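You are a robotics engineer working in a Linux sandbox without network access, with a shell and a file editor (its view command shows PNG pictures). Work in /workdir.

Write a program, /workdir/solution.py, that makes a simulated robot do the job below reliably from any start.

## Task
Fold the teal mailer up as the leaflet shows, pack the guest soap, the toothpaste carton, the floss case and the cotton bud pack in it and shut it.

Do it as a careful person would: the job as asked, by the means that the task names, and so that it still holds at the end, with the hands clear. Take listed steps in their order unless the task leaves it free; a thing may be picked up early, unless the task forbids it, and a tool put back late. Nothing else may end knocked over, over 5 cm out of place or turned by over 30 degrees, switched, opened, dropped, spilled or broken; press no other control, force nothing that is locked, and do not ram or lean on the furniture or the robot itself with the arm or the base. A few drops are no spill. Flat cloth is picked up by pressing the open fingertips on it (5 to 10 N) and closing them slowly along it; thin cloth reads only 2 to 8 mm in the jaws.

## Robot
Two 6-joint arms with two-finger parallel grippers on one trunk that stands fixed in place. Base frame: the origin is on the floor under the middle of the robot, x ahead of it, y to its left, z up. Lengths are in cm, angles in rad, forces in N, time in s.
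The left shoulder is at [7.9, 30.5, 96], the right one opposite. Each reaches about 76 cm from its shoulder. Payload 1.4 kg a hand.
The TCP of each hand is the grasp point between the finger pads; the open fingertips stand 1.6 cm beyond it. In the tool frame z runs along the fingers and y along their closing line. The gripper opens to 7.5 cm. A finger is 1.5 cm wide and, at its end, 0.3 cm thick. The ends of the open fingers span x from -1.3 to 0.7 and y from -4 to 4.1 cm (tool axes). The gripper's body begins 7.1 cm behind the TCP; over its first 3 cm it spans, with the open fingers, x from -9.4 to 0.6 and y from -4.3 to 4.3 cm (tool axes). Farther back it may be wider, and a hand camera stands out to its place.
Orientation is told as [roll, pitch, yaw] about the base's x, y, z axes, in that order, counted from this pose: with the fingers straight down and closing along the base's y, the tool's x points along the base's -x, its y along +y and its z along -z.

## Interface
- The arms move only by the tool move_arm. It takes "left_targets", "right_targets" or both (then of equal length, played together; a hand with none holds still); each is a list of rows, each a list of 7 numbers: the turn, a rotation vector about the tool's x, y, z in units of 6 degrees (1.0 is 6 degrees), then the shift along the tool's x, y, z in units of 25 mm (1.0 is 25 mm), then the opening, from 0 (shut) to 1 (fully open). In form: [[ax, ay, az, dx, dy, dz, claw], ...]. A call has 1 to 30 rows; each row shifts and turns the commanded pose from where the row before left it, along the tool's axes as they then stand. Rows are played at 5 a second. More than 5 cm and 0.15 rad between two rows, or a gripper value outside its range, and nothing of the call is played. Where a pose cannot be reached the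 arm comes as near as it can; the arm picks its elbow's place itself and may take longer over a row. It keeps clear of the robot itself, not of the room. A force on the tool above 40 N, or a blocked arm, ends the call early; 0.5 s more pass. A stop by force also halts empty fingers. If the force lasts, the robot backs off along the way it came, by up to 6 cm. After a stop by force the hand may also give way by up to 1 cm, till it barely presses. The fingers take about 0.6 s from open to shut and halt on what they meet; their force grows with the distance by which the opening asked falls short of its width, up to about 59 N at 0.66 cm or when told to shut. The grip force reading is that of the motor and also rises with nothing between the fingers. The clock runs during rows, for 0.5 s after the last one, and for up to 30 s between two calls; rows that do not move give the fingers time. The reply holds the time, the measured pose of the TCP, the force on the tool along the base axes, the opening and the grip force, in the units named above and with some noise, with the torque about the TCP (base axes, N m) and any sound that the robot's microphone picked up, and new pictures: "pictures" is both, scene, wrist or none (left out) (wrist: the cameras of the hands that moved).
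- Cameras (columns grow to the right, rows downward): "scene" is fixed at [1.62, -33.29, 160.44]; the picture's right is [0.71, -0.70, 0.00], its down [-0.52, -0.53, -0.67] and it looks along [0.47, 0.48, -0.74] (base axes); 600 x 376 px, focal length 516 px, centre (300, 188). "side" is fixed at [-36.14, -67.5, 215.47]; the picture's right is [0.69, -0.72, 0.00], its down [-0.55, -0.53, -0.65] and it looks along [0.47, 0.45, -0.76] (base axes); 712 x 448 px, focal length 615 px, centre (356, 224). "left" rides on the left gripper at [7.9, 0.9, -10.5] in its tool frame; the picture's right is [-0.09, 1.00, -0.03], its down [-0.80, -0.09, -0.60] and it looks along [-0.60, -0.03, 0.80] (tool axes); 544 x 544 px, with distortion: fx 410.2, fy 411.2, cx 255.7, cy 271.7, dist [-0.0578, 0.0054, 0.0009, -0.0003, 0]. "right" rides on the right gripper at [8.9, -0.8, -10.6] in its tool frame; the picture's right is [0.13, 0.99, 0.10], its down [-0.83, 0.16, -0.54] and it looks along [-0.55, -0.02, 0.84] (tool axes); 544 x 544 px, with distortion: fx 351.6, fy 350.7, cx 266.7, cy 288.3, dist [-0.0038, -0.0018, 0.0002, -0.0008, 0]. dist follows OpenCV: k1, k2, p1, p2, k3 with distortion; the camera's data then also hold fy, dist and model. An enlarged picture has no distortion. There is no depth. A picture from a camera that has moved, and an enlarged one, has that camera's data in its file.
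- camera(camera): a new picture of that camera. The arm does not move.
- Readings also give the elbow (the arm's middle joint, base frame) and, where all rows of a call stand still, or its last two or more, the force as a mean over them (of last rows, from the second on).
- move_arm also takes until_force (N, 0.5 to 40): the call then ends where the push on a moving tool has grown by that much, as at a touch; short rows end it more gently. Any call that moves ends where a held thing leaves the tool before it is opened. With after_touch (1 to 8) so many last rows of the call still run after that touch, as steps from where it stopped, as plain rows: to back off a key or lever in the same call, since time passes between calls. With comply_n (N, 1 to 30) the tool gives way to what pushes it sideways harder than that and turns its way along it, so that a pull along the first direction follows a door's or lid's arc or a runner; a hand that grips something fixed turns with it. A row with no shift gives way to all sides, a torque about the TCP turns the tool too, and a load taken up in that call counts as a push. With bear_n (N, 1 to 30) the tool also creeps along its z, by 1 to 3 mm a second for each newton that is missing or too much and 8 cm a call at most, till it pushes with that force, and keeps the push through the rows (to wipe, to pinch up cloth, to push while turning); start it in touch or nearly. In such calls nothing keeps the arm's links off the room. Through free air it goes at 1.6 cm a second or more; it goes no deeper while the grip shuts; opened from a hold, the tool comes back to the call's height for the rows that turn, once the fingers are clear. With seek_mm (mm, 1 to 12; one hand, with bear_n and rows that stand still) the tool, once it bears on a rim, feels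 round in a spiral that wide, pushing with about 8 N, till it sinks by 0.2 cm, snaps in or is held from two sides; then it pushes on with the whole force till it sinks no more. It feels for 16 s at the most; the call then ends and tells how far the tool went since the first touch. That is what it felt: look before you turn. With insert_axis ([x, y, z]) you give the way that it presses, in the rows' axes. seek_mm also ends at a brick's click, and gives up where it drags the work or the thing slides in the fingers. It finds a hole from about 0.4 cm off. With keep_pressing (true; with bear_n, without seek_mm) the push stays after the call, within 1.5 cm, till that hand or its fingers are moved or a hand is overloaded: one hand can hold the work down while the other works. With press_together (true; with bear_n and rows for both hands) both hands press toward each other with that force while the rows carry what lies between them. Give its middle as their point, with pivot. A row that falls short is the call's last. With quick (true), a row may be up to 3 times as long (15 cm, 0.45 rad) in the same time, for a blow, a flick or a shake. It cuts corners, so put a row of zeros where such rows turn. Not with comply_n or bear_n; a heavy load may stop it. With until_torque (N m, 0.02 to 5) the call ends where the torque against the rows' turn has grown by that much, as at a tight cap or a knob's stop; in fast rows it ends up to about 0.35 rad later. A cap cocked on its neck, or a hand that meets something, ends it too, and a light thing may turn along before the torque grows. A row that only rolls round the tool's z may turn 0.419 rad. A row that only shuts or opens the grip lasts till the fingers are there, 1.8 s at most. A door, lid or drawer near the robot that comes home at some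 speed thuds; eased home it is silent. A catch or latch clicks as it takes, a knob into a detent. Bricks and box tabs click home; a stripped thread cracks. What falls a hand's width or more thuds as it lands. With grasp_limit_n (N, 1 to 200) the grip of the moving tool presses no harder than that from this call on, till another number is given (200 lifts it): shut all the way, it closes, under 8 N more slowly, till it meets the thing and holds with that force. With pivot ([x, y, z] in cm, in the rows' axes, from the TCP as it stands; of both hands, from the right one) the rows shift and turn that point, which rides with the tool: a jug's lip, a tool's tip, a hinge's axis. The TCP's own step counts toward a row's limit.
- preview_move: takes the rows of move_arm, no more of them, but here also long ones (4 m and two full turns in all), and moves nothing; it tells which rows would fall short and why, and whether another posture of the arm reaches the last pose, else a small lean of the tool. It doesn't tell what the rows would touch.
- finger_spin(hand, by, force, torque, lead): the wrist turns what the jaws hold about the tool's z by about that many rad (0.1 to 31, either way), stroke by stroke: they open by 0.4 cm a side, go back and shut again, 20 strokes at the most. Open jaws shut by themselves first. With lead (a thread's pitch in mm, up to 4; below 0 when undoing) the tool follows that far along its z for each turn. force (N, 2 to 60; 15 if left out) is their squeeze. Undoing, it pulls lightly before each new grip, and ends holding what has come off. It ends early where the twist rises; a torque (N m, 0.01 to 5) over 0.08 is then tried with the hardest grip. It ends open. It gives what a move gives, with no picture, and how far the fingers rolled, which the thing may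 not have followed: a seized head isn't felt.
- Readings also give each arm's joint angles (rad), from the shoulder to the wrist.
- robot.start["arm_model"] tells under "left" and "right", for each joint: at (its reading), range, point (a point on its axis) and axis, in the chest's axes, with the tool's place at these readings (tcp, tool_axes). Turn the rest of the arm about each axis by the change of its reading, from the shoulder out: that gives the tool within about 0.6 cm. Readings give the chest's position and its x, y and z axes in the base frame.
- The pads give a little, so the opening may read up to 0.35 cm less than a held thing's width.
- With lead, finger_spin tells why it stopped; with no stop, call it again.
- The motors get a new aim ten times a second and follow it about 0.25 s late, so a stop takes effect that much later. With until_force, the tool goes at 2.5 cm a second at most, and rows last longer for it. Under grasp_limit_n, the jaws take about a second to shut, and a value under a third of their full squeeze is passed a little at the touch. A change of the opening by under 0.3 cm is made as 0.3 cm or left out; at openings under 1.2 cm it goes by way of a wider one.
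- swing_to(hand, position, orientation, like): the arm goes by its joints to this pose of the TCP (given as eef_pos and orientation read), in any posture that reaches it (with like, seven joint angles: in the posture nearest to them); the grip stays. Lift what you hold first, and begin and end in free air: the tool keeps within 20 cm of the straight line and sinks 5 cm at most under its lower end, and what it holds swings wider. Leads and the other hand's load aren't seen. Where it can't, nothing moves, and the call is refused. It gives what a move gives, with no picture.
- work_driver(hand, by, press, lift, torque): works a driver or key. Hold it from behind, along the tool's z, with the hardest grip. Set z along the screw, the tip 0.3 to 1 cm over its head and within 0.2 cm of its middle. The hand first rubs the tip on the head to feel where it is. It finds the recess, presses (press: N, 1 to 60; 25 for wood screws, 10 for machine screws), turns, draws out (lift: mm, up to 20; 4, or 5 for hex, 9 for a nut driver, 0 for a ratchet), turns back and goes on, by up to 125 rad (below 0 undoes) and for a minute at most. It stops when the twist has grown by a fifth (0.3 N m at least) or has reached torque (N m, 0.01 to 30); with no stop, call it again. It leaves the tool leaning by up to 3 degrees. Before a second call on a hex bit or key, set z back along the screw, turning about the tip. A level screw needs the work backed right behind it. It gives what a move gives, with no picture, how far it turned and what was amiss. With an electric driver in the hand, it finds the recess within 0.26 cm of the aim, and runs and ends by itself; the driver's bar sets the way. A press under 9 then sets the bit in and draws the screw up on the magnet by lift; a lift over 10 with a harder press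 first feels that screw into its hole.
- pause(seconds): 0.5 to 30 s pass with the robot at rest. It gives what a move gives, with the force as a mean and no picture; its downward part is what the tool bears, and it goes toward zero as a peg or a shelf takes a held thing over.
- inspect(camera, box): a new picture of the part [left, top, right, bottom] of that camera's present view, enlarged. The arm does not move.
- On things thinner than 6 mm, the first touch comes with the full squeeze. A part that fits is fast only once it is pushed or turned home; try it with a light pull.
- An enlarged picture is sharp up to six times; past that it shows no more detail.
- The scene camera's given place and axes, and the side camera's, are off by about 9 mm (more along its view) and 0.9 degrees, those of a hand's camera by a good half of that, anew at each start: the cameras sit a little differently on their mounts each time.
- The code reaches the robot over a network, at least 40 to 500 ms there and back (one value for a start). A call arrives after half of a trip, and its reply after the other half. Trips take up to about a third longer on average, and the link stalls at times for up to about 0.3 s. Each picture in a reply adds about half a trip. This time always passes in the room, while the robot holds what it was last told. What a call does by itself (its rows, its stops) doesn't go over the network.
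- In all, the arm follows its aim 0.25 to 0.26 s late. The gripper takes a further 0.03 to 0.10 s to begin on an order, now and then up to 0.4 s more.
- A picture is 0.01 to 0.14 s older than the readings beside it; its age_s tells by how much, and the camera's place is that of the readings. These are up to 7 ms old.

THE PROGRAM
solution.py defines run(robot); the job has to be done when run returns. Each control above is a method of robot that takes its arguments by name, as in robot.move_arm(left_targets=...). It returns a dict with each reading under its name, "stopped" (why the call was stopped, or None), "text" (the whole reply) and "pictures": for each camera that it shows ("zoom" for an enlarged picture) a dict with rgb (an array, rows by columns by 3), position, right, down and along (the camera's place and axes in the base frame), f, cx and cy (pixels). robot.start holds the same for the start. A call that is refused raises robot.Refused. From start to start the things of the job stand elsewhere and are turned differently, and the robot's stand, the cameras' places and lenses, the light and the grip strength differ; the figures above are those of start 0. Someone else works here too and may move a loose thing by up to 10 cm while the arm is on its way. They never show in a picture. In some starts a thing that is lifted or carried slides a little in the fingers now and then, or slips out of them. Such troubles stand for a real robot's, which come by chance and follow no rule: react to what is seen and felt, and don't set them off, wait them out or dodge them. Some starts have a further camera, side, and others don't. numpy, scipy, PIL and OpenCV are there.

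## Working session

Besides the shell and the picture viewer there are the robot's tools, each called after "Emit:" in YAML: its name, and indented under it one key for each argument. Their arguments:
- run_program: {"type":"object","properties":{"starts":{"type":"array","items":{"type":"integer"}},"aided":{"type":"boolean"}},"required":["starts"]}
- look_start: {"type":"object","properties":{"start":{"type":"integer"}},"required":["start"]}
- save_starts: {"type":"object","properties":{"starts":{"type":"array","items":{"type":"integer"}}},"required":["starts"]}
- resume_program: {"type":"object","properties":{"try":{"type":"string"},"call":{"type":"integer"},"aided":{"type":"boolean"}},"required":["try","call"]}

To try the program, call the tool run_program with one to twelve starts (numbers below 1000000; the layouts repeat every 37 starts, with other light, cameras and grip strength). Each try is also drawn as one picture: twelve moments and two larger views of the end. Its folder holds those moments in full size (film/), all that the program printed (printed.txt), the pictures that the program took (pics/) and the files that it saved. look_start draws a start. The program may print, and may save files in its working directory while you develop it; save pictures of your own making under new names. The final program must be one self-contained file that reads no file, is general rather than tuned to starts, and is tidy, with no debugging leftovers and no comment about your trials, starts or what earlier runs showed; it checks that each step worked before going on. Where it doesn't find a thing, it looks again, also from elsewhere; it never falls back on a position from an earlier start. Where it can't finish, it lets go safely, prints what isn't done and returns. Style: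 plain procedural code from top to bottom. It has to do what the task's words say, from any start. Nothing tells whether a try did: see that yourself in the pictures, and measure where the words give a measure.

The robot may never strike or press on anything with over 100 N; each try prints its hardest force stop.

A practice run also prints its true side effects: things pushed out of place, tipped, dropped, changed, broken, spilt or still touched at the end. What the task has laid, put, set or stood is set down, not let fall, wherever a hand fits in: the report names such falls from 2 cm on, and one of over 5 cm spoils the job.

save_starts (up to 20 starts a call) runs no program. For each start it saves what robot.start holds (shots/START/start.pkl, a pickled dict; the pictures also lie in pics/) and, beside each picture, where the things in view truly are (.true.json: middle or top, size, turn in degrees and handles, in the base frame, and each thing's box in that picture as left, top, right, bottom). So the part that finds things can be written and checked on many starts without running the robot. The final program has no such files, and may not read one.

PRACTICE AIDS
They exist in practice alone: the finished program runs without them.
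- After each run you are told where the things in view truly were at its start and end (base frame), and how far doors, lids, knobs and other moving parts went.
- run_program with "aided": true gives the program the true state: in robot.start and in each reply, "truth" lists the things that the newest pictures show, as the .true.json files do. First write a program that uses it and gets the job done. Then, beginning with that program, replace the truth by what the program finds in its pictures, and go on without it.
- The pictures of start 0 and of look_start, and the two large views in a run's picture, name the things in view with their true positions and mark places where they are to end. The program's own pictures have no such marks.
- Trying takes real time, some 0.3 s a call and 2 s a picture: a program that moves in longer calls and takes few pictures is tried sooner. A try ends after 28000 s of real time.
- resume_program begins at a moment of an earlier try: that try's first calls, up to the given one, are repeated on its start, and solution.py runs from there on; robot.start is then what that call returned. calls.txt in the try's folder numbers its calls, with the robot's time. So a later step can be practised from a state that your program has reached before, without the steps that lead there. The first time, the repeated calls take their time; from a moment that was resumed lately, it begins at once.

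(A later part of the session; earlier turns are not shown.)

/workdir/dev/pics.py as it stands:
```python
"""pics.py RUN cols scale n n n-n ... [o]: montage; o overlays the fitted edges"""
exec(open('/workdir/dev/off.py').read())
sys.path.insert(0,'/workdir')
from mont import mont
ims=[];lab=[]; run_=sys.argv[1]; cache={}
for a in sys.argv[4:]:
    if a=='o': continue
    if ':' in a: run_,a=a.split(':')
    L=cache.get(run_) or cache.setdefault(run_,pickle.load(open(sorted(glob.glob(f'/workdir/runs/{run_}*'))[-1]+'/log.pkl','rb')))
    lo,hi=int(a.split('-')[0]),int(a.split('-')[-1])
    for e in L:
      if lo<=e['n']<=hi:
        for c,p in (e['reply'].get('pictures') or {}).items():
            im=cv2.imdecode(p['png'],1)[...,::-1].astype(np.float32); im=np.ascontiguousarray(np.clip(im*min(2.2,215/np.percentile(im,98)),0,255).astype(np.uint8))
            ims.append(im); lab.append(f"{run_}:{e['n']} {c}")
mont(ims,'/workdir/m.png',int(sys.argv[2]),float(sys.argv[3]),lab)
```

View /workdir/runs/109_start32/film.png

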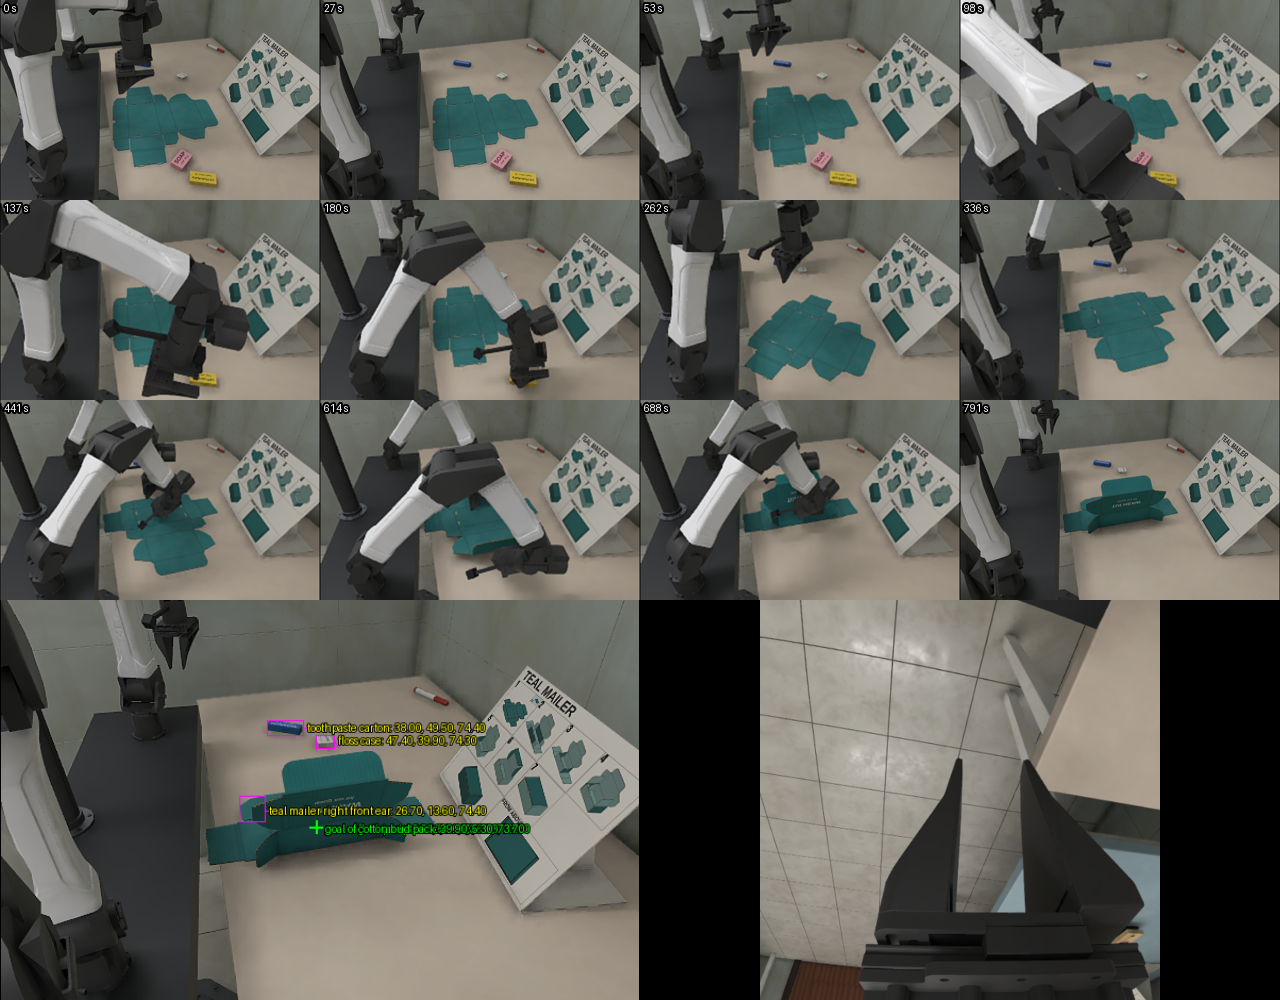

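```bash
cd /workdir && tail -75 runs/109_start32/calls.txt | cut -c1-220
```

```text
283 664.1 s move_arm
284 666.9 s pause
285 668.2 s move_arm
286 671.1 s pause
287 672.3 s move_arm
288 675.3 s pause
289 676.8 s move_arm
290 679.7 s pause
291 681.0 s move_arm
292 683.8 s pause
293 685.0 s move_arm
294 687.8 s pause
295 689.1 s move_arm
296 692.0 s pause
297 693.2 s move_arm
298 696.0 s pause
299 697.2 s move_arm
300 700.0 s pause
301 702.7 s move_arm
302 704.4 s move_arm
303 710.8 s move_arm
304 711.2 s inspect
305 711.7 s inspect
306 712.2 s camera
307 715.1 s move_arm
308 716.9 s move_arm
309 722.1 s move_arm
310 723.2 s move_arm
311 724.7 s move_arm
312 726.3 s move_arm
313 727.3 s move_arm
314 728.7 s move_arm
315 730.6 s move_arm
316 731.8 s move_arm
317 737.1 s move_arm
318 737.6 s inspect
319 738.2 s inspect
320 740.5 s move_arm
321 741.7 s move_arm
322 743.3 s move_arm
323 744.4 s move_arm
324 745.7 s move_arm
325 747.5 s move_arm
326 749.0 s move_arm
327 750.5 s move_arm
328 750.9 s inspect
329 751.4 s inspect
330 753.7 s move_arm
331 754.9 s move_arm
332 756.8 s move_arm
333 757.9 s move_arm
334 759.1 s move_arm
335 760.9 s move_arm
336 762.4 s move_arm
337 764.1 s move_arm
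338 764.5 s inspect
339 765.0 s inspect
340 767.5 s move_arm
341 768.8 s move_arm
342 770.7 s move_arm
343 771.7 s move_arm
344 773.0 s move_arm
345 774.8 s move_arm
346 776.3 s move_arm
347 777.8 s move_arm
348 778.2 s inspect
349 778.7 s inspect
350 781.0 s move_arm
351 782.2 s move_arm
352 783.9 s move_arm
353 784.9 s move_arm
354 786.3 s move_arm
355 788.1 s move_arm
356 789.6 s move_arm
357 791.1 s move_arm
```

```bash
cd /workdir && cat src/80_walls.py src/88_job.py
```

```text
# ---------------------------------------------------------------- the front and back walls
# The blank lies across the robot for these steps, with one hand on either end of it.

def ends():
    """The hands at the blank's front and at its back, and the side of it that is nearer to the robot."""
    return ("left", "right", 1) if S.box[0, 0] < 0 else ("right", "left", -1)


def lift_edge(hand, name, along):
    for attempt in range(5):
        if S.angles[name] > 5.5:
            return
        hinge = hinge_of(name, along)
        S.angles[name] = max(S.angles[name], sprung(prise(hand, hinge, hinge.length, 14 + attempt, 30)))
        S.loose.add(name)
        look()
    raise Failed(f"the {name}'s edge does not come up")


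def raise_front_edge():
    front, back, near = ends()
    pin(back, (near, 210, 40, -90), (3 * near, 1, 0.45), 23)
    lift_edge(front, "front", 4 * near)


def crease_flap():
    """Bend the flap up, which gives a hold for raising the back."""
    front, back, near = ends()
    pin(front, (near, 150, 42, 90), (2 * near, 15, 0.45), 23)
    lift_edge(back, "flap", 2 * near)
    hinge, angle = hinge_of("flap", 2 * near), S.angles["flap"]
    R = flat_on(back, spot(hinge, 0, 4), -hinge.flat, 48)
    slip_under(back, hinge, R, angle, hinge.length)
    go(back, *[pushing(back, hinge, R, a, 4.1, 1.1) for a in span(angle, 132)], pace=0.7, rest=1)
    press_on(back, hinge, R, 134, 4.1, 1.1, 4, 2)
    go(back, *[pushing(back, hinge, R, a, 4.1, 0) for a in span(130, 50)], pace=1.2)
    withdraw(back, 4)
    look({"flap": 74}, by=[back])


def swing_lid_up():
    front, back, near = ends()
    pin(front, (near, 180, 32, 90), (3 * near, -2.5, 0.45), 20)
    hinge, root = hinge_of("back", 3 * near), hinge_of("flap", 3 * near)
    slope = polar(hinge, root.centre)[1]
    if slope < 7:
        T = placed(flat_on(back, root.centre, -hinge.flat, 90 - S.angles["flap"] - slope), spot(root, S.angles["flap"], 2.0, 0))
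        way = [swung(hinge, a) @ swung(root, -0.35 * a) @ T for a in np.linspace(0, 40, 6)]
        reach(back, T, 0.4)
        set_grip(back, 0.0, grasp_limit_n=20)
        go(back, *way, pace=1.5, rest=2)
        go(back, *way[-2:1:-1], pace=1.5)
        let_go(back)
        look({"back": 14, "lid": -3})
    else:
        R = flat_on(back, spot(hinge, 0, 18), -hinge.flat, 45)
        reach(back, placed(R, spot(hinge, slope - 6, 19.5, 0)), 0.0, 2)
        go(back, placed(R, spot(hinge, max(1, slope - 9), 16, 0)), pace=1)
        go(back, *[pushing(back, hinge, R, a, 16, 1.1) for a in span(slope, 108)], pace=1.5, rest=1)
        go(back, *[pushing(back, hinge, R, a, 16, 0) for a in span(104, 42)], pace=2.5)
        withdraw(back)
        look({"back": 46}, by=[back])


def fold_back():
    front, back, near = ends()
    pin(front, (near, 180, 32, 90), (3 * near, -2.5, 0.45), 20)
    hinge, angle = hinge_of("back", 3 * near), S.angles["back"]

    def axes(a):
        return flat_on(back, spot(hinge, 0, 6), -hinge.flat, np.interp(a, (55, 100), (68, 45)))

    reach(back, placed(axes(angle), spot(hinge, angle, 11, -3.5)), 0.0, 0)
    go(back, placed(axes(angle), spot(hinge, angle, 4.9, -0.8)), pace=1.5)
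    go(back, *[pushing(back, hinge, axes(a), a, 4.9, np.interp(a, (angle, 95, 110), (0.3, 1.2, 2.4))) for a in span(angle, 136)], pace=0.7, rest=1)
    press_on(back, hinge, axes(136), 149, 4.8, 2.4, 6, 25)
    go(back, *[pushing(back, hinge, axes(136), a, 4.9, 0) for a in span(140, 70)], pace=1.2)
    withdraw(back)
    look({"back": 87, "lid": -20, "left back ear": -20, "right back ear": -20}, by=[back])


def fold_front():
    front, back, near = ends()
    pin(back, (near, 175, 20, 190), (4 * near, 1.7, 0.45), 23)
    hinge, angle = hinge_of("front", 2.5 * near), S.angles["front"]
    R = flat_on(front, spot(hinge, 0, 4), -hinge.flat, 48)
    slip_under(front, hinge, R, angle, hinge.length)
    go(front, *[pushing(front, hinge, R, a, 4.7, 1.1) for a in span(angle, 136)], pace=0.7, rest=1)
    press_on(front, hinge, R, 149, 4.7, 1.1, 5, 25)
    go(front, *[pushing(front, hinge, R, a, 4.7, 0) for a in span(140, 70)], pace=1.2)
    withdraw(front)
    look({"front": 86, "left front ear": -8, "right front ear": -8}, by=[front])


def work_pose():
    return upright(S.work_x, 0, S.box[2, 3], -90)


def faces_robot():
    miss = inv(work_pose()) @ S.box
    return abs(yaw_of(miss)) < 6 and np.linalg.norm(miss[:2, 3]) < 2


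def turn_box():
    """Take the mailer by its flap and slide it toward the pose in which it faces the robot."""
    park(*HANDS)
    look()
    hinge, angle, options = hinge_of("flap"), S.angles["flap"], []
    for hand in HANDS:
        for sign in (1, -1):
            z, y = -outward(hinge, angle), sign * outward(hinge, angle + 90)
            grip = inv(S.box) @ placed(np.c_[cross(y, z), y, z], spot(hinge, angle, 2.8, 0))
            if fits(hand, S.box @ grip @ pose(p=(0, 0, -5)), 0.5):
                q, way = posture(hand, S.box @ grip)[0], []
                for t in np.linspace(0, 1, 11):
                    q, room = solve(S.arm[hand], blend(S.box, work_pose(), t) @ grip, q)
                    if room < 0.15 or body_gap(hand, q, 0) < 1:
                        break
                    way.append(blend(S.box, work_pose(), t))
                options.append((way, hand, grip))
    way, hand, grip = max(options, key=lambda option: len(option[0]), default=([], None, None))
    if len(way) < 2:
        raise Failed("the flap is out of reach")
    reach(hand, S.box @ grip, 0.5)
    set_grip(hand, 0.0, grasp_limit_n=20)
    go(hand, *[shifted(T @ grip, 0.6 * UP) for T in way], way[-1] @ grip, pace=1.2, rest=2)
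    S.box = way[-1]
    let_go(hand, 0.5, 5)
    look(moved=5, by=[hand])


# ---------------------------------------------------------------- the job

def stand_back():
    """Put down what is held, let go and take the hands clear."""
    free = [hand for hand in HANDS if not is_pinning(hand)]
    steps = [partial(let_go, hand, max(0.4, S.arm[hand].grip)) for hand in free] + [partial(park, hand) for hand in (*free, *HANDS, *HANDS)]
    for step in [put_back] + steps:
        with suppress(Failed, S.robot.Refused):
            step()


def insist(what, done, step, *arguments, tries=4):
    """Do a step until it is seen to have worked."""
    trouble = "it does not come right"
    for _ in range(tries):
        if done():
            return
        try:
            step(*arguments)
        except (Failed, S.robot.Refused) as failure:
            trouble, held = failure, S.held
            stand_back()
            look({name: S.angles[name] for name in S.loose}, moved=4)
            if held:
                find_again(held.name)
    if not done():
        raise Failed(f"could not {what}: {trouble}")


def folded_past(name, angle):
    return lambda: S.angles[name] > angle


def look_around():
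    find_blank()
    survey(6)
    find_things(list(THINGS))


def lay_out():
    for name in sorted(THINGS, key=lambda name: from_shoulder(nearest_hands(name)[0], S.things[name][:3, 3])[0]):
        insist(f"set the {name} aside", partial(is_aside, name), set_aside, name, tries=9)
    look(moved=2)
    insist("lay the flat mailer straight", lies_straight, push_blank, tries=16)


def fold_up():
    insist("raise the front's edge", folded_past("front", 5.5), raise_front_edge)
    insist("crease the flap", folded_past("flap", 55), crease_flap)
    insist("raise the lid", folded_past("back", 40), swing_lid_up, tries=6)
    insist("fold the back wall", folded_past("back", 81), fold_back)
    insist("fold the front wall", folded_past("front", 81), fold_front)
    insist("turn the mailer", faces_robot, turn_box, tries=5)
    for hand in ("right", "left"):
        for wall in ("back", "front"):
            insist(f"fold the {hand} {wall} ear", folded_past(f"{hand} {wall} ear", 88), fold_ear, hand, wall)
    for hand in ("left", "right"):
        insist(f"lift the {hand} side", lambda: side_edge(hand)[1] > 2.5, lift_side, hand)
        insist(f"lock the {hand} side", lambda: hand in S.latched, roll_side, hand)


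def pack_things():
    for name in SLOTS:
        insist(f"pack the {name}", partial(is_packed, name), pack, name, tries=12)


def shut():
    for hand in ("right", "left"):
        insist(f"fold the {hand} wing", folded_past(hand + " wing", 89), fold_wing, hand, tries=6)
    insist("crease the lid", folded_past("lid", 35), crease_lid, "right")
    insist("tuck the flap in", folded_past("lid", 68), tuck_flap, "right")  # with its flap out, the lid springs far open
    insist("shut the lid", lambda: "lid" in S.latched, press_lid, "right")


def run(robot):
    begin(robot)
    try:
        look_around()
        lay_out()
        survey(3)
        fold_up()
        pack_things()
        shut()
        print("The mailer is folded, packed and shut.")
    except (Failed, robot.Refused) as trouble:
        print(f"Not finished: {trouble}. The steps after that are not done either.")
    stand_back()
```

```bash
cd /workdir && cat src/30_move.py src/70_touch.py
```

```text
# ---------------------------------------------------------------- motion

def call(name, **arguments):
    reply = getattr(S.robot, name)(**arguments)
    if "left_eef_pos" in reply:
        S.reply, S.balls = reply, {}
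    S.clicks += str(reply.get("heard")).count("click")
    return reply


def aim_at(hand, q):
    """Note where a hand is now aimed, and give the step to there in the units of a row."""
    arm = S.arm[hand]
    step = offset(inv(arm.aim) @ chain(arm, q)[0])
    arm.aim, arm.aim_joints = chain(arm, q)[0], q
    return [*map(float, step[3:] / math.radians(6)), *map(float, step[:3] / 2.5)]


def play(tracks, **options):
    """Play lists of (motor angles, opening), one for each moving hand."""
    while any(tracks.values()):
        count, rows = min(30, max(len(track) for track in tracks.values())), {}
        whole = {hand: [(arm.aim_joints, arm.grip)] + tracks.get(hand, []) for hand, arm in S.arm.items()}
        for hand in tracks:
            part = (whole[hand] + whole[hand][-1:] * count)[1:count + 1]
            rows[hand + "_targets"] = [aim_at(hand, q) + [float(grip)] for q, grip in part]
            S.arm[hand].grip = part[-1][1]
        reply = call("move_arm", pictures="none", **rows, **options)
        trouble = reply["stopped"] or next((str(reply[key]) for key in reply if "reach" in key), None)
        if not trouble:
            tracks = {hand: track[count:] for hand, track in tracks.items()}
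            continue
        row = re.search(r"row (\d+)", trouble)
        done, S.adrift = int(row[1]) if row else count, set(HANDS)
        for hand, track in whole.items():
            aim_at(hand, motor_angles(hand) if reply["stopped"] else track[:done][-1][0])
        if S.held or "left the tool" not in trouble:
            raise Failed("a move was cut short: " + trouble)
        # A panel that slides out from between the fingers stops the call, too; the move goes on.
        rest = {hand: track[done + 1:] or track[-1:] for hand, track in whole.items()}
        tracks = {hand: [(q, track[0][1]) for q in joint_track(S.arm[hand], S.arm[hand].aim_joints, track[0][0], 1.0)] + track[1:]
                  for hand, track in rest.items()}


def steps_between(A, B, pace):
    d = offset(inv(A) @ B)
    return max(1, math.ceil(max(np.linalg.norm(d[:3]) / pace, np.linalg.norm(d[3:]) / min(0.11, 0.09 * pace)) - 1e-6))


def follow(paths, pace=2.5, grips=None, rest=0, **options):
    """Move the hands through lists of true tool poses at pace cm a row. grips holds an opening, or one for each pose."""
    grips = grips or {}
    tracks = {hand: [] for hand in paths}
    last = {hand: (aimed(hand), S.arm[hand].aim_joints) for hand in paths}
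    for k in range(max(len(path) for path in paths.values())):
        goals = {hand: path[min(k, len(path) - 1)] for hand, path in paths.items()}
        count = max(steps_between(last[hand][0], goal, pace) for hand, goal in goals.items())
        for hand, goal in goals.items():
            begin, q = last[hand]
            openings = np.atleast_1d(grips.get(hand, S.arm[hand].grip))
            for i in range(count):
                q, room = solve(S.arm[hand], blend(begin, goal, (i + 1) / count), q)
                if room < 0:
                    raise Failed(f"the {hand} hand cannot reach {np.round(goal[:3, 3], 1)}")
                tracks[hand].append((q, np.interp(k - 1 + (i + 1) / count, range(len(openings)), openings)))
            last[hand] = goal, q
    play({hand: track + track[-1:] * rest for hand, track in tracks.items()}, **options)


def go(hand, *path, grip=None, **options):
    follow({hand: path}, grips=None if grip is None else {hand: grip}, **options)


def settle(hand, target, close=0.2, rounds=2):
    """Shift a hand's aim until its fingertips are where a pose has them."""
    for _ in range(rounds):
        miss = apply(target, TIP) - apply(where(hand), TIP)
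        if np.linalg.norm(miss) > close:
            go(hand, shifted(aimed(hand), miss * min(0.9, 1.2 / np.linalg.norm(miss))), pace=0.6, rest=1)


def lead(hand, target, opening):
    """Bring the fingertips slowly to a pose under a load that is not known."""
    go(hand, aimed(hand), shifted(target, apply(aimed(hand), TIP) - apply(where(hand), TIP)), grip=(S.arm[hand].grip, opening), pace=0.5, rest=1)
    settle(hand, target)


def set_grip(hand, opening, **options):
    play({hand: [(S.arm[hand].aim_joints, opening)] * 2}, **options)


def joint_track(arm, begin, end, pace=3.0):
    """Motor angles on the straight way through joint space, in steps that a row can take."""
    count = 1
    while True:
        track = [begin + (end - begin) * i / count for i in range(count + 1)]
        poses = [chain(arm, q)[0] for q in track]
        need = max(steps_between(a, b, pace) for a, b in zip(poses, poses[1:]))
        if need == 1:
            return track[1:]
        count = count * need if count == 1 else count + max(1, count // 6)


def swing(goals, grips=None, rest=0):
    """Move the hands through joint space to motor angles."""
    play({hand: [(q, (grips or {}).get(hand, S.arm[hand].grip))
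                 for q in joint_track(S.arm[hand], S.arm[hand].aim_joints, goal) + [goal] * rest]
          for hand, goal in goals.items()})


def renew_aim(hand):
    """Tell the robot a hand's aim outright: rows are steps, and a move that was cut short leaves their sum in doubt."""
    arm = S.arm[hand]
    call("swing_to", hand=hand, position=arm.aim[:3, 3].tolist(), like=np.insert(arm.aim_joints, 2, 0).tolist(),
         orientation=Rotation.from_matrix(arm.aim[:3, :3] @ TOOL_DOWN).as_euler("xyz").tolist())
    S.adrift.discard(hand)


def posture(hand, target):
    """Motor angles for a true tool pose, found from a plain posture, and their room."""
    arm = S.arm[hand]
    bearing = math.atan2(target[1, 3] - arm.points[0][1], target[0, 3] - arm.points[0][0])
    roll = math.radians(wrap(math.degrees(math.atan2(-target[0, 1], target[1, 1]) - bearing)))
    return solve(arm, target, np.array([-arm.side * bearing, 0.6, 1.5, 0.8, 1.57, arm.side * roll]))


def placed(R, place, point=TIP):
    return pose(R, np.asarray(place, float) - R @ point)


def tool(tip, facing, lean=0.0, toward=0.0, point=TIP):
    """Tool pose with a point of it at tip. Upright, its camera would look toward the heading facing;
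    the fingers then lean by some degrees so that they point toward another heading."""
    return placed(turn(cross(heading(toward), UP), lean) @ turn(UP, facing) @ TOOL_DOWN, tip, point)


def from_shoulder(hand, place):
    """Level distance and bearing of a place from a hand's shoulder."""
    way = place - S.arm[hand].points[0]
    return math.hypot(way[0], way[1]), bearing_of(way)


# ---------------------------------------------------------------- working on the mailer with a fingertip

CREASE_MOMENT = 1.0  # N cm that a centimetre of crease resists with


def at(x, y, z):
    """The point at x, y of the mailer's frame and z above the table."""
    return apply(S.box, (x, y, z - HALF))


def stance(side, facing, lean=0.0, toward=0.0):
    """A tool's axes, with the headings counted in the mailer's frame; mirrored for side -1."""
    return S.box[:3, :3] @ tool((0, 0, 0), 90 + side * (facing - 90), lean, 90 + side * (toward - 90))[:3, :3]


def stretch():
    """By how many degrees a hand has to swing its wrist toward the robot to get its fingertips behind a far mailer."""
    return np.interp(S.box[0, 3], (42.5, 49), (0, 21))


def flat_on(hand, place, push, lean):
    """A tool's axes with the flat of its fingers toward a push, leaning into it."""
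    toward = bearing_of(push)
    return tool(place, toward + 90 * np.sign(wrap(bearing_of(place - S.arm[hand].points[0]) - toward)), lean, toward)[:3, :3]


def tip_of(hand, point=TIP):
    return apply(where(hand), point)


def hinge_of(name, along=0.0, **angles):
    """A place on a panel's crease and the directions about it, with some hinges at other angles than now."""
    panel = PANELS[name]
    parent, axis = panel_poses(S.box, S.angles | angles)[panel.parent], np.abs(cross(UP, panel.way))
    return SimpleNamespace(centre=apply(parent, panel.crease + along * axis), flat=parent[:3, :3] @ panel.way, normal=parent[:3, 2],
                           length=((panel.outline - panel.crease[:2]) @ panel.way[:2]).max(),
                           moment=CREASE_MOMENT * np.ptp(panel.outline @ axis[:2]))


def outward(hinge, angle):
    return math.cos(math.radians(angle)) * hinge.flat + math.sin(math.radians(angle)) * hinge.normal


def spot(hinge, angle, radius, inside=-0.35):
    return hinge.centre + radius * outward(hinge, angle) + inside * outward(hinge, angle + 90)


def polar(hinge, place):
    a, b = (place - hinge.centre) @ hinge.flat, (place - hinge.centre) @ hinge.normal
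    return math.hypot(a, b), (math.degrees(math.atan2(b, a)) + 90) % 360 - 90


def swung(hinge, angle):
    return pose(p=hinge.centre) @ pose(turn(cross(hinge.flat, hinge.normal), angle)) @ pose(p=-hinge.centre)


def sprung(angle):
    """The angle at which a crease comes to rest after it was folded so far."""
    return max(0.0, 0.58 * (angle - 13))


def span(begin, end, step=12.0):
    return np.linspace(begin, end, 1 + max(1, math.ceil(abs(end - begin) / step)))[1:]


def pin(hand, axes, place, force):
    """Hold the mailer down with shut fingertips, in a stance and at a place in its frame."""
    for _ in range(3):
        if is_pinning(hand) and np.linalg.norm((tip_of(hand) - at(*place))[:2]) < 2.5:
            return
        unpin()
        park(other(hand))
        T = placed(stance(*axes), at(*place))
        reach(hand, shifted(T, UP), 0.0)
        go(hand, T, bearing_on(hand, T, -force * UP), pace=0.8)
        S.pin = SimpleNamespace(hand=hand, pose=T, force=force)
        look()


def braced(push):
    """The aim of the pinning hand that takes its share of a sideways push."""
    return bearing_on(S.pin.hand, S.pin.pose, -S.pin.force * UP - 0.5 * push * (1, 1, 0))


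def unpin():
    if S.pin:
        hand, force, T, S.pin = S.pin.hand, S.pin.force, where(S.pin.hand), None
        if force:
            go(hand, bearing_on(hand, T, -0.6 * force * UP), bearing_on(hand, T, -4 * UP), shifted(T, 1.5 * UP), pace=3.5)
            withdraw(hand, 5)
        else:
            let_go(hand, 0.35)


def prise(hand, hinge, length, push, top, creases=1):
    """Press a pad against a flat panel's edge, lift it by friction and turn it on to the angle top; tell how far it came."""
    R = flat_on(hand, spot(hinge, 0, length), -hinge.flat, 11)
    pad = np.array([TIP[0], 2.3 * np.sign(R[:, 1] @ hinge.flat), TIP[2]])

    def aim(place, force):
        return bearing_on(hand, placed(R, place, pad), force, pad)

    edge = spot(hinge, 0, length, -HALF)
    reach(hand, placed(R, edge + 1.3 * hinge.flat + UP, pad), 0.6, 3)
    go(hand, aim(edge + 1.3 * hinge.flat, -3 * UP), aim(edge, -3 * UP - 3 * hinge.flat), pace=0.4, rest=1)
    length = min(length + 0.3, polar(hinge, tip_of(hand, pad))[0])
    follow({hand: [aim(spot(hinge, 0, length, -HALF), -3 * UP - push * hinge.flat)], S.pin.hand: [braced(-push * hinge.flat)]}, pace=0.6)
    angle, extra, held = 0.0, 0.0, True
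    for _ in range(30):
        step = 4 if angle < 20 else 7
        lift = hinge.moment / length * np.interp(angle / creases, (0, 13, 25), (0.6, 1.35, 1.1))
        press = min(push, 3 + lift / math.tan(math.radians(max(1, angle - 12))))
        go(hand, aim(spot(hinge, angle + step, length, 0), (lift + extra) * outward(hinge, angle + 90) - press * outward(hinge, angle + step / 2)), pace=0.06 * step)
        before, (radius, angle) = angle, polar(hinge, tip_of(hand, pad))
        held = radius > 0.9 * length - 0.6 and angle < before + 25
        extra += np.clip(0.15 * (step - 0.5 - (angle - before)), -0.8, 0.6) * 6 / length
        if angle > top or not held:
            break
    lowered = [aim(spot(hinge, a, length, 0), -outward(hinge, a)) for a in span(angle, 0.4 * angle)] if held else []
    follow({hand: lowered + [placed(R, spot(hinge, 0.4 * angle, length, 0) + 1.5 * hinge.flat + UP, pad)],
            S.pin.hand: [braced(0 * UP)]}, pace=0.8)
    withdraw(hand, 3)
    return angle if held else before


def pushing(hand, hinge, R, angle, radius, share, inside=-0.35, steep=0.0):
    """The aim of a fingertip that bears on a panel's outer face with a share of what its crease resists with."""
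    place = spot(hinge, angle, radius, inside)
    r, a = polar(hinge, place)
    return bearing_on(hand, placed(R, place), share * hinge.moment / r * (outward(hinge, a + 90) - steep * outward(hinge, a)))


def pushed_angle(hand, hinge, inside=-0.35):
    radius, angle = polar(hinge, tip_of(hand))
    return angle - math.degrees(math.asin(np.clip(inside / radius, -1, 1)))


def slip_under(hand, hinge, R, angle, length):
    """Slide the shut fingertips under a panel's raised edge."""
    height = max(0.0, (length - 2) * math.sin(math.radians(angle)) - 1.0)
    edge, down = length * math.cos(math.radians(angle)), 2.5 * (height == 0) * UP
    reach(hand, placed(R, spot(hinge, 0, edge + 1.4, height + 1)), 0.0, 2)
    go(hand, *[bearing_on(hand, placed(R, spot(hinge, 0, r, height)), -down) for r in (edge + 1.4, edge - 1.6)], pace=0.5)


def press_on(hand, hinge, R, goal, radius, share, most, seconds):
    """Bear harder on a panel until it has come to an angle, and keep it there while the crease sets."""
    for _ in range(24):
        now = pushed_angle(hand, hinge)
        if seconds <= 0 or polar(hinge, tip_of(hand))[0] < 0.6 * radius:
            break
        if now > goal + 1.5 or now < goal - 1.5 and share < most:
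            share = min(most, share + np.sign(goal - now) * np.clip(0.06 * abs(goal - now), 0.25, 0.6))
            go(hand, pushing(hand, hinge, R, np.clip(now, goal - 12, goal), radius, share, steep=0.25), pace=0.7, rest=1)
        if now > goal - 1.5 or share >= most:
            call("pause", seconds=2)
            seconds -= 2.5
```

```bash
cd /workdir && cat src/20_arm.py src/90_dev.py; cat mk.py; ls dev
```

```text
# ---------------------------------------------------------------- arm model

JOINTS = [0, 1, 3, 4, 5, 6]
TOOL_DOWN = np.diag([-1.0, 1.0, -1.0])
TIP = np.array([-0.08, 0.0, 1.6])  # middle of the shut fingers' end, tool frame
STIFFNESS = np.array([80.0, 80.0, 80.0, 10.0, 10.0, 10.0])  # of the joints, N m a radian
LINK_MASSES = (1.5, 1.0, 0.45, 0.4, 0.7)
# Errors of an arm: its mount (6), its joints' zeros (6), their sag under load (4), its camera's seat (6).
ERROR_MEAN = np.r_[np.zeros(12), np.radians([0.04, 0.04, 0.2, 0.1]), np.zeros(6)]
ERROR_SPREAD = np.r_[1.5, 1.0, 1.0, np.radians([0.5, 0.6, 0.3, 0.7, 0.8, 0.8, 3.5, 2.0, 2.5, 0.04, 0.06, 0.15, 0.2]),
                     0.4, 0.4, 0.8, np.radians([0.4, 0.4, 0.4])]


def new_arm(start, hand):
    model = start["arm_model"][hand]
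    chest = pose(orthonormal(np.array(start["chest axes"]).T), start["chest position"])
    arm = SimpleNamespace(
        at=np.array(model["at"])[JOINTS], limits=np.array(model["range"])[JOINTS],
        points=apply(chest, np.array(model["point"])[JOINTS]),
        axes=np.array([unit(chest[:3, :3] @ a) for a in np.array(model["axis"])[JOINTS]]),
        tool=chest @ pose(orthonormal(np.array(model["tool_axes"]).T), model["tcp"]),
        error=ERROR_MEAN.copy(), aim=read_pose(start, hand), grip=min(1.0, start[hand + "_gripper_width"] / 7.5),
        side=1 if hand == "left" else -1, views=[], tips=None, lens=None, seat=None)
    arm.aim_joints = np.array(start[hand + "_joint angles"])[JOINTS]
    return arm


def read_pose(reply, hand):
    return pose(Rotation.from_euler("xyz", reply[hand + "_orientation"]).as_matrix() @ TOOL_DOWN, reply[hand + "_eef_pos"])


def chain(arm, q):
    """Tool pose, joint axes and joint places at the joint angles q."""
    R, p, axes, points = np.eye(3), np.zeros(3), [], []
    for axis, point, angle in zip(arm.axes, arm.points, q - arm.at):
        axes.append(R @ axis)
        points.append(R @ point + p)
        R = R @ rot(axis * angle)
        p = points[-1] - R @ point
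    return pose(R, p) @ arm.tool, np.array(axes), np.array(points)


def gravity_load(arm, q):
    T, axes, points = chain(arm, q)
    centres = [(points[1] + points[2]) / 2, (points[2] + points[3]) / 2, points[4], points[5], apply(T, (-4.4, 0, -9))]
    load = np.zeros(4)
    for j in range(1, 5):
        lever = sum(m * (c - points[j]) for m, c in zip(LINK_MASSES[j - 1:], centres[j - 1:]))
        load[j - 1] = 0.0981 * (axes[j][1] * lever[0] - axes[j][0] * lever[1])
    return load


def mount(arm, error):
    return pose(p=arm.points[0]) @ nudge(error[:6]) @ pose(p=-arm.points[0])


def joint_slip(error, load):
    return error[6:12] + np.r_[0, error[12:16] * load, 0]


def true_pose(arm, q, error=None, load=None):
    """Where the tool really is when the motors read q."""
    error = arm.error if error is None else error
    load = gravity_load(arm, q) if load is None else load
    return mount(arm, error) @ chain(arm, q + joint_slip(error, load))[0]


def solve_chain(arm, target, q, rounds=40):
    """Joint angles for a tool pose of the ideal arm, and what is left of the distance."""
    weight, miss = np.array([1, 1, 1, 20, 20, 20.0]), 1e9
    for _ in range(rounds):
        T, axes, points = chain(arm, q)
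        e = np.concatenate([target[:3, 3] - T[:3, 3], rotvec(target[:3, :3] @ T[:3, :3].T)]) * weight
        before, miss = miss, math.sqrt(e @ e)
        if miss < 2e-3 or abs(before - miss) < 1e-4:
            break
        J = np.vstack([np.cross(axes, T[:3, 3] - points).T, axes.T]) * weight[:, None]
        step = np.linalg.solve(J.T @ J + 0.3 * np.eye(6), J.T @ e)
        q = np.clip(q + step * min(1, 0.4 / (np.abs(step).max() + 1e-9)), arm.limits[:, 0] - 0.15, arm.limits[:, 1] + 0.15)
    return q, miss


def solve(arm, target, q):
    """Motor angles that bring the tool truly to the target, and their room to the joints' ends (below 0: out of reach)."""
    real, miss = solve_chain(arm, inv(mount(arm, arm.error)) @ target, q + arm.error[6:12])
    q = real - joint_slip(arm.error, gravity_load(arm, real))
    room = min((q - arm.limits[:, 0]).min(), (arm.limits[:, 1] - q).min(), q[2] - 0.42)
    return q, room if miss < 0.02 else min(room, 0) - miss


def bearing_on(hand, target, force, point=TIP):
    """The pose to aim at so that a point of the tool, held up at the target, pushes with a force."""
    arm = S.arm[hand]
    q = solve(arm, target, arm.aim_joints)[0]
    T, axes, points = chain(arm, q)
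    return true_pose(arm, q + np.cross(axes, apply(T, point) - points) @ np.asarray(force, float) / 100 / STIFFNESS)


def motor_angles(hand):
    """The joints' readings, sharpened by the steadier reading of the tool's pose."""
    return solve_chain(S.arm[hand], read_pose(S.reply, hand), np.array(S.reply[hand + "_joint angles"])[JOINTS])[0]


def where(hand):
    return true_pose(S.arm[hand], motor_angles(hand))


def aimed(hand):
    return true_pose(S.arm[hand], S.arm[hand].aim_joints)


def width(hand):
    return S.reply[hand + "_gripper_width"]




# ---------------------------------------------------------------- dev harness
import pickle, base64, zlib, traceback, os, time
np.set_printoptions(precision=2, suppress=True, linewidth=200)
DEV = SimpleNamespace(n=0, log=[], snaps={}, lines=[], truth={}, skip=None, stop=None, t0=time.time(), retries=[], pics=0)
SHORT = {'front wall': 'front', 'back wall': 'back', 'tuck flap': 'flap', 'lid': 'lid'}
for _s in ('left ', 'right '):
    SHORT.update({_s + a: _s + b for a, b in (('front ear', 'front ear'), ('back ear', 'back ear'), ('outer wall', 'outer'), ('wall top', 'rim'), ('inner wall', 'inner'), ('lid wing', 'wing'))})
def note(*a): DEV.lines.append(' '.join(str(x) for x in a))
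def _slim(o):
    if isinstance(o, dict): return {k: (np.broadcast_to(np.uint8(0), v.shape) if k == 'rgb' else _slim(v)) for k, v in o.items() if k != 'truth'}
    if isinstance(o, SimpleNamespace): return SimpleNamespace(**_slim(vars(o)))
    if isinstance(o, list): return [_slim(v) for v in o]
    return o
def state(): return zlib.compress(pickle.dumps(_slim({k: v for k, v in vars(S).items() if k != 'robot'})), 1)
def wrapped(f):
    g = globals()[f.__name__]
    return lambda *a, **k: f(g, *a, **k)
@wrapped
def call(real, name, **arguments):
    DEV.n += 1
    reply = real(name, **arguments)
    if "left_eef_pos" in reply:
        if reply['stopped'] or any('reach' in k for k in reply): note('  !!', DEV.n, reply['stopped'], [str(reply[k])[:200] for k in reply if 'reach' in k])
        if reply.get('heard'): note('  ~~', DEV.n, reply['heard'])
    DEV.truth.update({x['name']: x for x in reply.get('truth') or []})
    e = dict(n=DEV.n, name=name, reply=dict(reply), last={k: v for k, v in S.reply.items() if k != 'pictures'}, aim={h: a.aim_joints for h, a in S.arm.items()},
             by='>'.join(f.name for f in traceback.extract_stack()[:-2] if f.filename == call.__code__.co_filename and f.name not in ('<lambda>', 'run', 'insist', 'follow', 'play', 'counted')))
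    if reply.get('pictures'):
        e['state'] = state(); DEV.pics += 1
        e['reply']['pictures'] = {c: dict(p, rgb=None, png=cv2.imencode('.png', p['rgb'])[1]) for c, p in reply['pictures'].items()}
    DEV.log.append(e)
    return reply
def mark(tag):
    DEV.snaps[tag] = (DEV.n, state())
    note(f'== {tag}: call {DEV.n} t={S.reply["time_s"]}')
def brief(a): return ' '.join(f"{k.replace('right ', 'R').replace('left ', 'L').replace(' ear', 'E')}={v}" for k, v in a.items())
def true_angles(): return {SHORT[k[12:]]: x['now'] for k, x in DEV.truth.items() if 'now' in x}
@wrapped
def look(real, folded=None, **k):
    DEV.truth, n, before = {}, DEV.n, S.box
    real(folded, **k)
    m, a = DEV.truth.get('teal mailer'), true_angles()
    d = inv(before) @ S.box
    text = f'   look[{n + 1}-{DEV.n}] {DEV.fit} at {S.box[0, 3]:.1f},{S.box[1, 3]:.1f},{yaw_of(S.box):.0f} moved {d[0, 3]:.1f},{d[1, 3]:.1f},{yaw_of(d):.0f}'
    if m:
        e = S.box[:3, 3] - m['centre'] - S.gauge
        text += f' err {e[0]:.1f},{e[1]:.1f},{wrap(yaw_of(S.box) - m["yaw"]):.0f}' + (f' TILT {m["tilt"]}' if m['tilt'] else '')
    note(text, brief({p: f'{v:.0f}/{a[p]:.0f}' if p in a else f'{v:.0f}' for p, v in S.angles.items() if p in (folded or ()) or p in a and abs(a[p] - v) > 3.5 or p in S.loose and 0.01 < abs(v) < 13 and 'ear' not in p}))
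    DEV.log[-1]['look'] = dict(first=n + 1, folded=folded, options=k, box=S.box, angles=dict(S.angles), truth=DEV.truth)
@wrapped
def interpret(real, views, *a):
    fit = real(views, *a); DEV.fit = ''.join(v.name[:2] for v in views) + f' q{fit[0]:.2f}'
    return fit
def thing_error(name):
    T, x = S.things[name], DEV.truth.get(name)
    text = f'{name.split()[1]} {T[0, 3]:.1f},{T[1, 3]:.1f},{yaw_of(T):.0f}'
    if x: e = T[:3, 3] - x['centre'] - S.gauge; text += f' err {e[0]:.1f},{e[1]:.1f},{math.remainder(yaw_of(T) - x["yaw"], 90):.0f}' + (f' TILT {x["tilt"]}' if x.get('tilt') else '')
    return text
@wrapped
def sight_thing(real, hand, name):
    DEV.truth = {}; ok = real(hand, name); note(f'   sight[{DEV.n}]', ok, thing_error(name)); return ok
@wrapped
def find_things(real, names):
    DEV.truth = {}; real(names); note(f'   found[{DEV.n}]', ' | '.join(thing_error(n) for n in names))
@wrapped
def survey(real, count):
    if DEV.skip: return
    DEV.truth = {}; real(count); m = DEV.truth.get('teal mailer')
    S.gauge = S.box[:3, 3] - m['centre'] if m else np.zeros(3)
    note(f'   survey[{DEV.n}]', S.box[:3, 3], round(yaw_of(S.box), 1), m and m['yaw'], 'gauge', S.gauge, 'views', [len(a.views) for a in S.arm.values()], usable_cameras()[2:])
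@wrapped
def near_edge(real, views):
    r = real(views); print('edge', np.round(r, 2)); return r
@wrapped
def lead(real, hand, *a):
    real(hand, *a); peek('lead', hand)
@wrapped
def prise(real, *a):
    r = real(*a); note(f'   prise {r:.0f}'); return r
@wrapped
def press_on(real, hand, hinge, *a):
    real(hand, hinge, *a); note(f'   pressed to {pushed_angle(hand, hinge):.0f} r {polar(hinge, tip_of(hand))[0]:.1f}')
@wrapped
def begin(real, robot):
    if not RESUME: return real(robot)
    DEV.n, DEV.skip = RESUME[0], RESUME[2].split('#')[0]; vars(S).update(pickle.loads(zlib.decompress(base64.b64decode(RESUME[1])))); S.robot = robot
    if 'left_eef_pos' in robot.start: S.reply = robot.start
    S.balls = {}; [vars(S).setdefault(k, []) for k in ('pushes', 'tried')]
    if 'resumed' in globals(): resumed()
@wrapped
def look_around(real):
    if not DEV.skip: real()
class Stop(BaseException): pass
@wrapped
def insist(real, what, done, step, *arguments, **k):
    if DEV.skip and DEV.skip != what: return
    DEV.skip, count = None, [0]
    def counted(*a):
        count[0] += 1; mark(f'{what}#{count[0]}')
        if STOP and STOP in f'{what}#{count[0]}': raise Stop
        if count[0] > 1 and not any(w in what for w in ('straight', 'raise the lid', 'turn the')): DEV.retries.append(what)
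        try: step(*a)
        except Exception as e:
            note('  FAILED', DEV.n, repr(e), [f'{f.name}:{f.lineno}' for f in traceback.extract_tb(e.__traceback__) if f.name != '<lambda>'][1:]); raise
    real(what, done, counted, *arguments, **k)
@wrapped
def run(real, robot):
    try: real(robot)
    except Stop: pass
    except Exception: note(traceback.format_exc()[-1200:]); print(DEV.lines[-1][-300:])
    finally:
        print('calls', DEV.n, 'pics', DEV.pics, 'real', round(time.time() - DEV.t0), 'retries', DEV.retries)
        open('log.txt', 'w').write('\n'.join(DEV.lines) + '\n'); pickle.dump(DEV.log, open('log.pkl', 'wb')); pickle.dump(DEV.snaps, open('snaps.pkl', 'wb'))
def show(hand, tag=''):
    T, A = where(hand), aimed(hand); t = apply(T, TIP)
    note(f'   {tag} {hand[0]} tip', apply(inv(S.box), t) + [0, 0, HALF], 'lag', S.box[:3, :3].T @ (t - apply(A, TIP)), 'F', S.box[:3, :3].T @ S.reply[hand + '_ft_force'], 'w', width(hand))
def peek(tag='', cam='scene', at=(0, 3, 3), size=20):
    DEV.truth = {}; take_view(cam, apply(S.box, at), size); m = DEV.truth.get('teal mailer')
    note(f'   peek[{DEV.n}] {tag}', m and (m['centre'], m['yaw'], m['tilt']), brief({k: round(v) for k, v in true_angles().items() if abs(v - S.angles[k]) > 2}))
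def mt(x, y, z, facing, lean=0, toward=0, point=TIP):
    y0 = yaw_of(S.box); return tool(at(x, y, z), facing + y0, lean, toward + y0, point)
#!/usr/bin/env python3
"""mk.py [-r run tag] [-s stop] [-x extra.py]: build a dev solution.py;  mk.py final"""
import sys,glob,pickle,base64,argparse
p=argparse.ArgumentParser(); p.add_argument('final',nargs='?'); p.add_argument('-r',nargs=2); p.add_argument('-s'); p.add_argument('-x'); a=p.parse_args()
src=''.join(open(f).read() for f in sorted(glob.glob('/workdir/src/[0-8]*.py')))
if not a.final:
    res=None
    if a.r:
        d=glob.glob(f'/workdir/runs/{a.r[0]}*')[0]; snaps=pickle.load(open(d+'/snaps.pkl','rb')); tag=next(k for k in snaps if a.r[1] in k)
        n,b=snaps[tag]; res=(n,base64.b64encode(b).decode(),tag); print('resume',d.split('/')[-1],n,tag)
    src+=open('/workdir/src/90_dev.py').read()+f'RESUME = {res!r}\nSTOP = {a.s!r}\n'+(open('/workdir/dev/'+a.x).read() if a.x else '')
compile(src,'solution.py','exec'); open('/workdir/solution.py','w').write(src)
ang.py
body.pkl
coll.pkl
cs.py
dry.py
ed.py
edge0.py
edge1.py
edge2.py
edge3.py
ends.py
fl.py
fp.py
lay.py
lk.py
lookq.py
mksnap.py
mv.py
off.py
old
pics.py
pk.py
rim.py
ro.py
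ro2.py
rs.py
rs2.py
rs3.py
rs4.py
sim.py
simp.py
sq.py
t.py
th.py
trace.py
tt.py
tv.py
tv2.py
wing.py
x1.py
x2.py
x3.py
x4.py
x5.py
x6.py
x7.py
```

```bash
cd /workdir && cat src/55_room.py && python dev/pics.py 109_start32 4 0.55 187-198 2>&1 | tail -3; ls runs/109_start32/pics | tail -30
```

```text
# ---------------------------------------------------------------- keeping clear

FINGER_CUTS = [(1.6, -0.7, 0.22), (-1.0, -3.1, 0.65), (-3.5, -5.5, 1.55), (-5.3, -9.4, 2.3)]  # z, back edge, thickness
BODY_BALLS = np.array([(x, y, -8.0, 1.5) for x in (-8.1, -4.4, -0.7) for y in (-3.1, 0, 3.1)] + [(-4.4, 0, z, 3.1) for z in (-11, -14, -17)]
                      + [(x, 0, -12.6, 0.8) for x in (0, 2, 4, 6)] + [(9.0, 0, -11.8, 2.0)])
WRIST_BALLS = np.array([(3.5, 0, 0, 3.2), (7.0, 0, 0, 3.5), (6.5, 0, -2.5, 2.9), (0.5, 1.2, -5.5, 3.6), (0.5, -1.2, -5.5, 3.6)])
ROOMY = (3, 3, 2, 0, 2)  # gaps that a hand in free air keeps


def finger_balls():
    z = np.array([1.45, 0.7, -0.2, -1.2, -2.4, -3.7, -5.2])
    back, thick = (np.interp(-z, [-cut[0] for cut in FINGER_CUTS], [cut[i] for cut in FINGER_CUTS]) for i in (1, 2))
    return np.array([(x, t / 2, h, t / 2) for h, b, t in zip(z, back, thick)
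                     for x in np.linspace(b + t / 2, 0.55 - t / 2, 2 + int(-b / 2))])


FINGER_BALLS = finger_balls()


def arm_balls(hand, q, opening, ideal=False):
    """Balls (x, y, z, radius) that fill an arm; those of the fingers come first."""
    arm = S.arm[hand]
    error = 0 * arm.error if ideal else arm.error
    T, axes, points = chain(arm, q + error[6:12])
    finger = FINGER_BALLS + (0, 3.75 * opening, 0, 0)
    gripper = np.vstack([finger, finger * (1, -1, 1, 1), BODY_BALLS])
    wrist, out = apply(T, (-4.4, 0, -16.6)), axes[4] * arm.side
    down = unit(wrist - points[3] - out * (out @ (wrist - points[3])))
    bend = points[2] + turn(axes[2], -32) @ (0.38 * (points[3] - points[2]))  # of the forearm
    links = [(*(a + t * (b - a)), radius) for a, b, radius in ((points[3], bend, 3.8), (bend, points[2], 5.0), (points[2], points[1], 3.8))
             for t in np.linspace(0, 1, 6)]
    balls = np.vstack([np.c_[apply(T, gripper[:, :3]), gripper[:, 3]],
                       np.c_[WRIST_BALLS[:, :3] @ np.array([out, cross(down, out), down]) + wrist, WRIST_BALLS[:, 3]], links])
    balls[:, :3] = apply(mount(arm, error), balls[:, :3])
    return balls


def panel_gaps(balls, poses):
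    """For each panel, how far the nearest of some balls is from it."""
    gaps = {}
    for name, T in poses.items():
        p, outline = (balls[:, :3] - T[:3, 3]) @ T[:3, :3], PANELS[name].outline
        beside = np.maximum(0, np.maximum(outline.min(0) - p[:, :2], p[:, :2] - outline.max(0)))
        gaps[name] = (np.sqrt((beside ** 2).sum(1) + p[:, 2] ** 2) - balls[:, 3]).min() - HALF
    return gaps


def ball_gap(a, b):
    return (np.linalg.norm(a[:, None, :3] - b[None, :, :3], axis=2) - a[:, None, 3] - b[None, :, 3]).min()


def other(hand):
    return HANDS[hand == "left"]


def standing_balls(hand):
    """The balls of an arm where it is, and where it is aimed."""
    if hand not in S.balls:
        S.balls[hand] = np.vstack([arm_balls(hand, q, S.arm[hand].grip) for q in (motor_angles(hand), S.arm[hand].aim_joints)])
    return S.balls[hand]


def body_gap(hand, q, opening):
    """How far the robot takes an arm to be from the plate that the arms stand on, and from the arms' feet."""
    x, y, z, radius = arm_balls(hand, q, opening, ideal=True)[:-6].T
    plate = np.array([x - 16.4, np.abs(y) - 43, z - 85.8])
    foot = np.sqrt((x - 6) ** 2 + (np.abs(y) - 30.5) ** 2 + np.maximum(z - 101, 0) ** 2) - 6.5
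    return (np.minimum(np.linalg.norm(np.maximum(plate, 0), axis=0) + np.minimum(plate.max(0), 0), foot) - radius).min()


def gaps(hand, q, opening):
    """How far an arm is from the mailer, the other arm, the things on the table, the leaflet and the robot's body."""
    balls = arm_balls(hand, q, opening)
    near = balls[:-6]
    return np.array([min(panel_gaps(near, panel_poses(S.box, S.angles)).values()),
                     ball_gap(balls, standing_balls(other(hand))),
                     (near[:, 2] - near[:, 3]).min() - S.table - 2.5,
                     (np.maximum(62 - near[:, 0], near[:, 2] - S.table - 34) - near[:, 3]).min(),
                     body_gap(hand, q, opening)])


def free_way(hand, begin, end, opening, need):
    count = 2 + int(np.abs((end - begin) * (45, 45, 35, 25, 20, 13)).max() / 2.5)
    return all((gaps(hand, begin + (end - begin) * t, opening) >= need).all()
               for t in sorted(np.linspace(0, 1, count + 1)[1:-1], key=lambda t: abs(t - 0.5)))


def is_plain(arm, q):
    """Whether the elbow is bent and the wrist well out from the shoulder, so that the robot keeps to this posture."""
    _, axes, points = chain(arm, q)
    return q[2] > 0.45 and (points[4] - points[0]) @ cross(axes[1], UP) > 16


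def travel(hand, goal, grip=None, rest=0):
    """Move a hand to motor angles on a way that is clear of everything."""
    arm, rng = S.arm[hand], np.random.default_rng(0)
    begin, opening = arm.aim_joints, arm.grip if grip is None else grip
    wide = max(opening, arm.grip)
    need = np.minimum((2, 4, 2, 2, 2.5), np.minimum(gaps(hand, begin, wide), gaps(hand, goal, wide)) - 0.3)
    ways = [[goal]]
    for spread in np.repeat([0.15, 0.3, 0.5], [60, 150, 150]):
        lifted = [np.clip(q + rng.normal((-0.4 * spread, -spread, 0, 0, 0, 0), spread), *(arm.limits + (0.05, -0.05)).T) for q in (begin, goal)]
        ways += [[(lifted[0] + lifted[1]) / 2, goal], lifted + [goal]]
    for way in ways:
        if all(is_plain(arm, q) and (gaps(hand, q, wide) >= need).all() for q in way[:-1]) and all(
                free_way(hand, a, b, wide, need) for a, b in zip([begin] + way, way)):
            track = [q for a, b in zip([begin] + way, way) for q in joint_track(arm, a, b)] + [goal] * rest
            play({hand: [(q, opening) for q in track]})
            return
    raise Failed(f"there is no clear way for the {hand} arm")


def fits(hand, target, opening=1.0, need=(-9, 3.0, -9, -99, 1.2)):
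    """Whether an arm reaches a pose and keeps some gaps there."""
    q, room = posture(hand, target)
    return room > 0.04 and (gaps(hand, q, opening) >= need).all()


def reach(hand, target, grip=None, back=5.0):
    """Bring a hand to a pose; it comes the last centimetres along its fingers."""
    before = target @ pose(p=(0, 0, -back))
    if not fits(hand, before, S.arm[hand].grip if grip is None else grip, (-0.5, 0.5, -9, -99, 0)):
        raise Failed(f"the {hand} hand cannot get to {np.round(target[:3, 3], 1)}")
    travel(hand, posture(hand, before)[0], grip, rest=2 * (back == 0))
    if back:
        go(hand, target, pace=1.5)


def withdraw(hand, back=5.0, grip=None):
    """Draw a hand back along its fingers, as far as the arm allows."""
    arm, T = S.arm[hand], where(hand)
    while back > 0 and solve(arm, T @ pose(p=(0, 0, -back)), arm.aim_joints)[1] < 0:
        back -= 1
    go(hand, T @ pose(p=(0, 0, -max(back, 0))), pace=1.5, grip=grip)


def let_go(hand, opening=0.4, back=6.0):
    go(hand, where(hand))
    set_grip(hand, opening, grasp_limit_n=200)
    withdraw(hand, back)


def park_joints(hand):
    side = S.arm[hand].side
    return posture(hand, tool((13, 50 * side, 93), 75 * side))[0]


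def park(*hands):
    """Take the hands out of the way; one that holds the mailer down goes last."""
    for hand in sorted(hands, key=is_pinning):
        if is_pinning(hand):
            unpin()
        if np.abs(park_joints(hand) - S.arm[hand].aim_joints).max() > 0.1:
            travel(hand, park_joints(hand))
        if hand in S.adrift:
            renew_aim(hand)


    L=cache.get(run_) or cache.setdefault(run_,pickle.load(open(sorted(glob.glob(f'/workdir/runs/{run_}*'))[-1]+'/log.pkl','rb')))
                                                           ~~~~^^^^^^^^^^^^^^^^^^^^^^^^^^^^^^^^^^^^^^^^^^^^^^^^^^^^^^^^^^^^^^^^^
FileNotFoundError: [Errno 2] No such file or directory: '/workdir/runs/109_start32/log.pkl'
304_right.json
304_right.png
313_right.json
313_right.png
314_zoom.json
314_zoom.png
315_zoom.json
315_zoom.png
350_zoom.json
350_zoom.png
351_zoom.json
351_zoom.png
352_right.json
352_right.png
365_zoom.json
365_zoom.png
366_zoom.json
366_zoom.png
375_zoom.json
375_zoom.png
376_zoom.json
376_zoom.png
386_zoom.json
386_zoom.png
387_zoom.json
387_zoom.png
396_zoom.json
396_zoom.png
397_zoom.json
397_zoom.png
```

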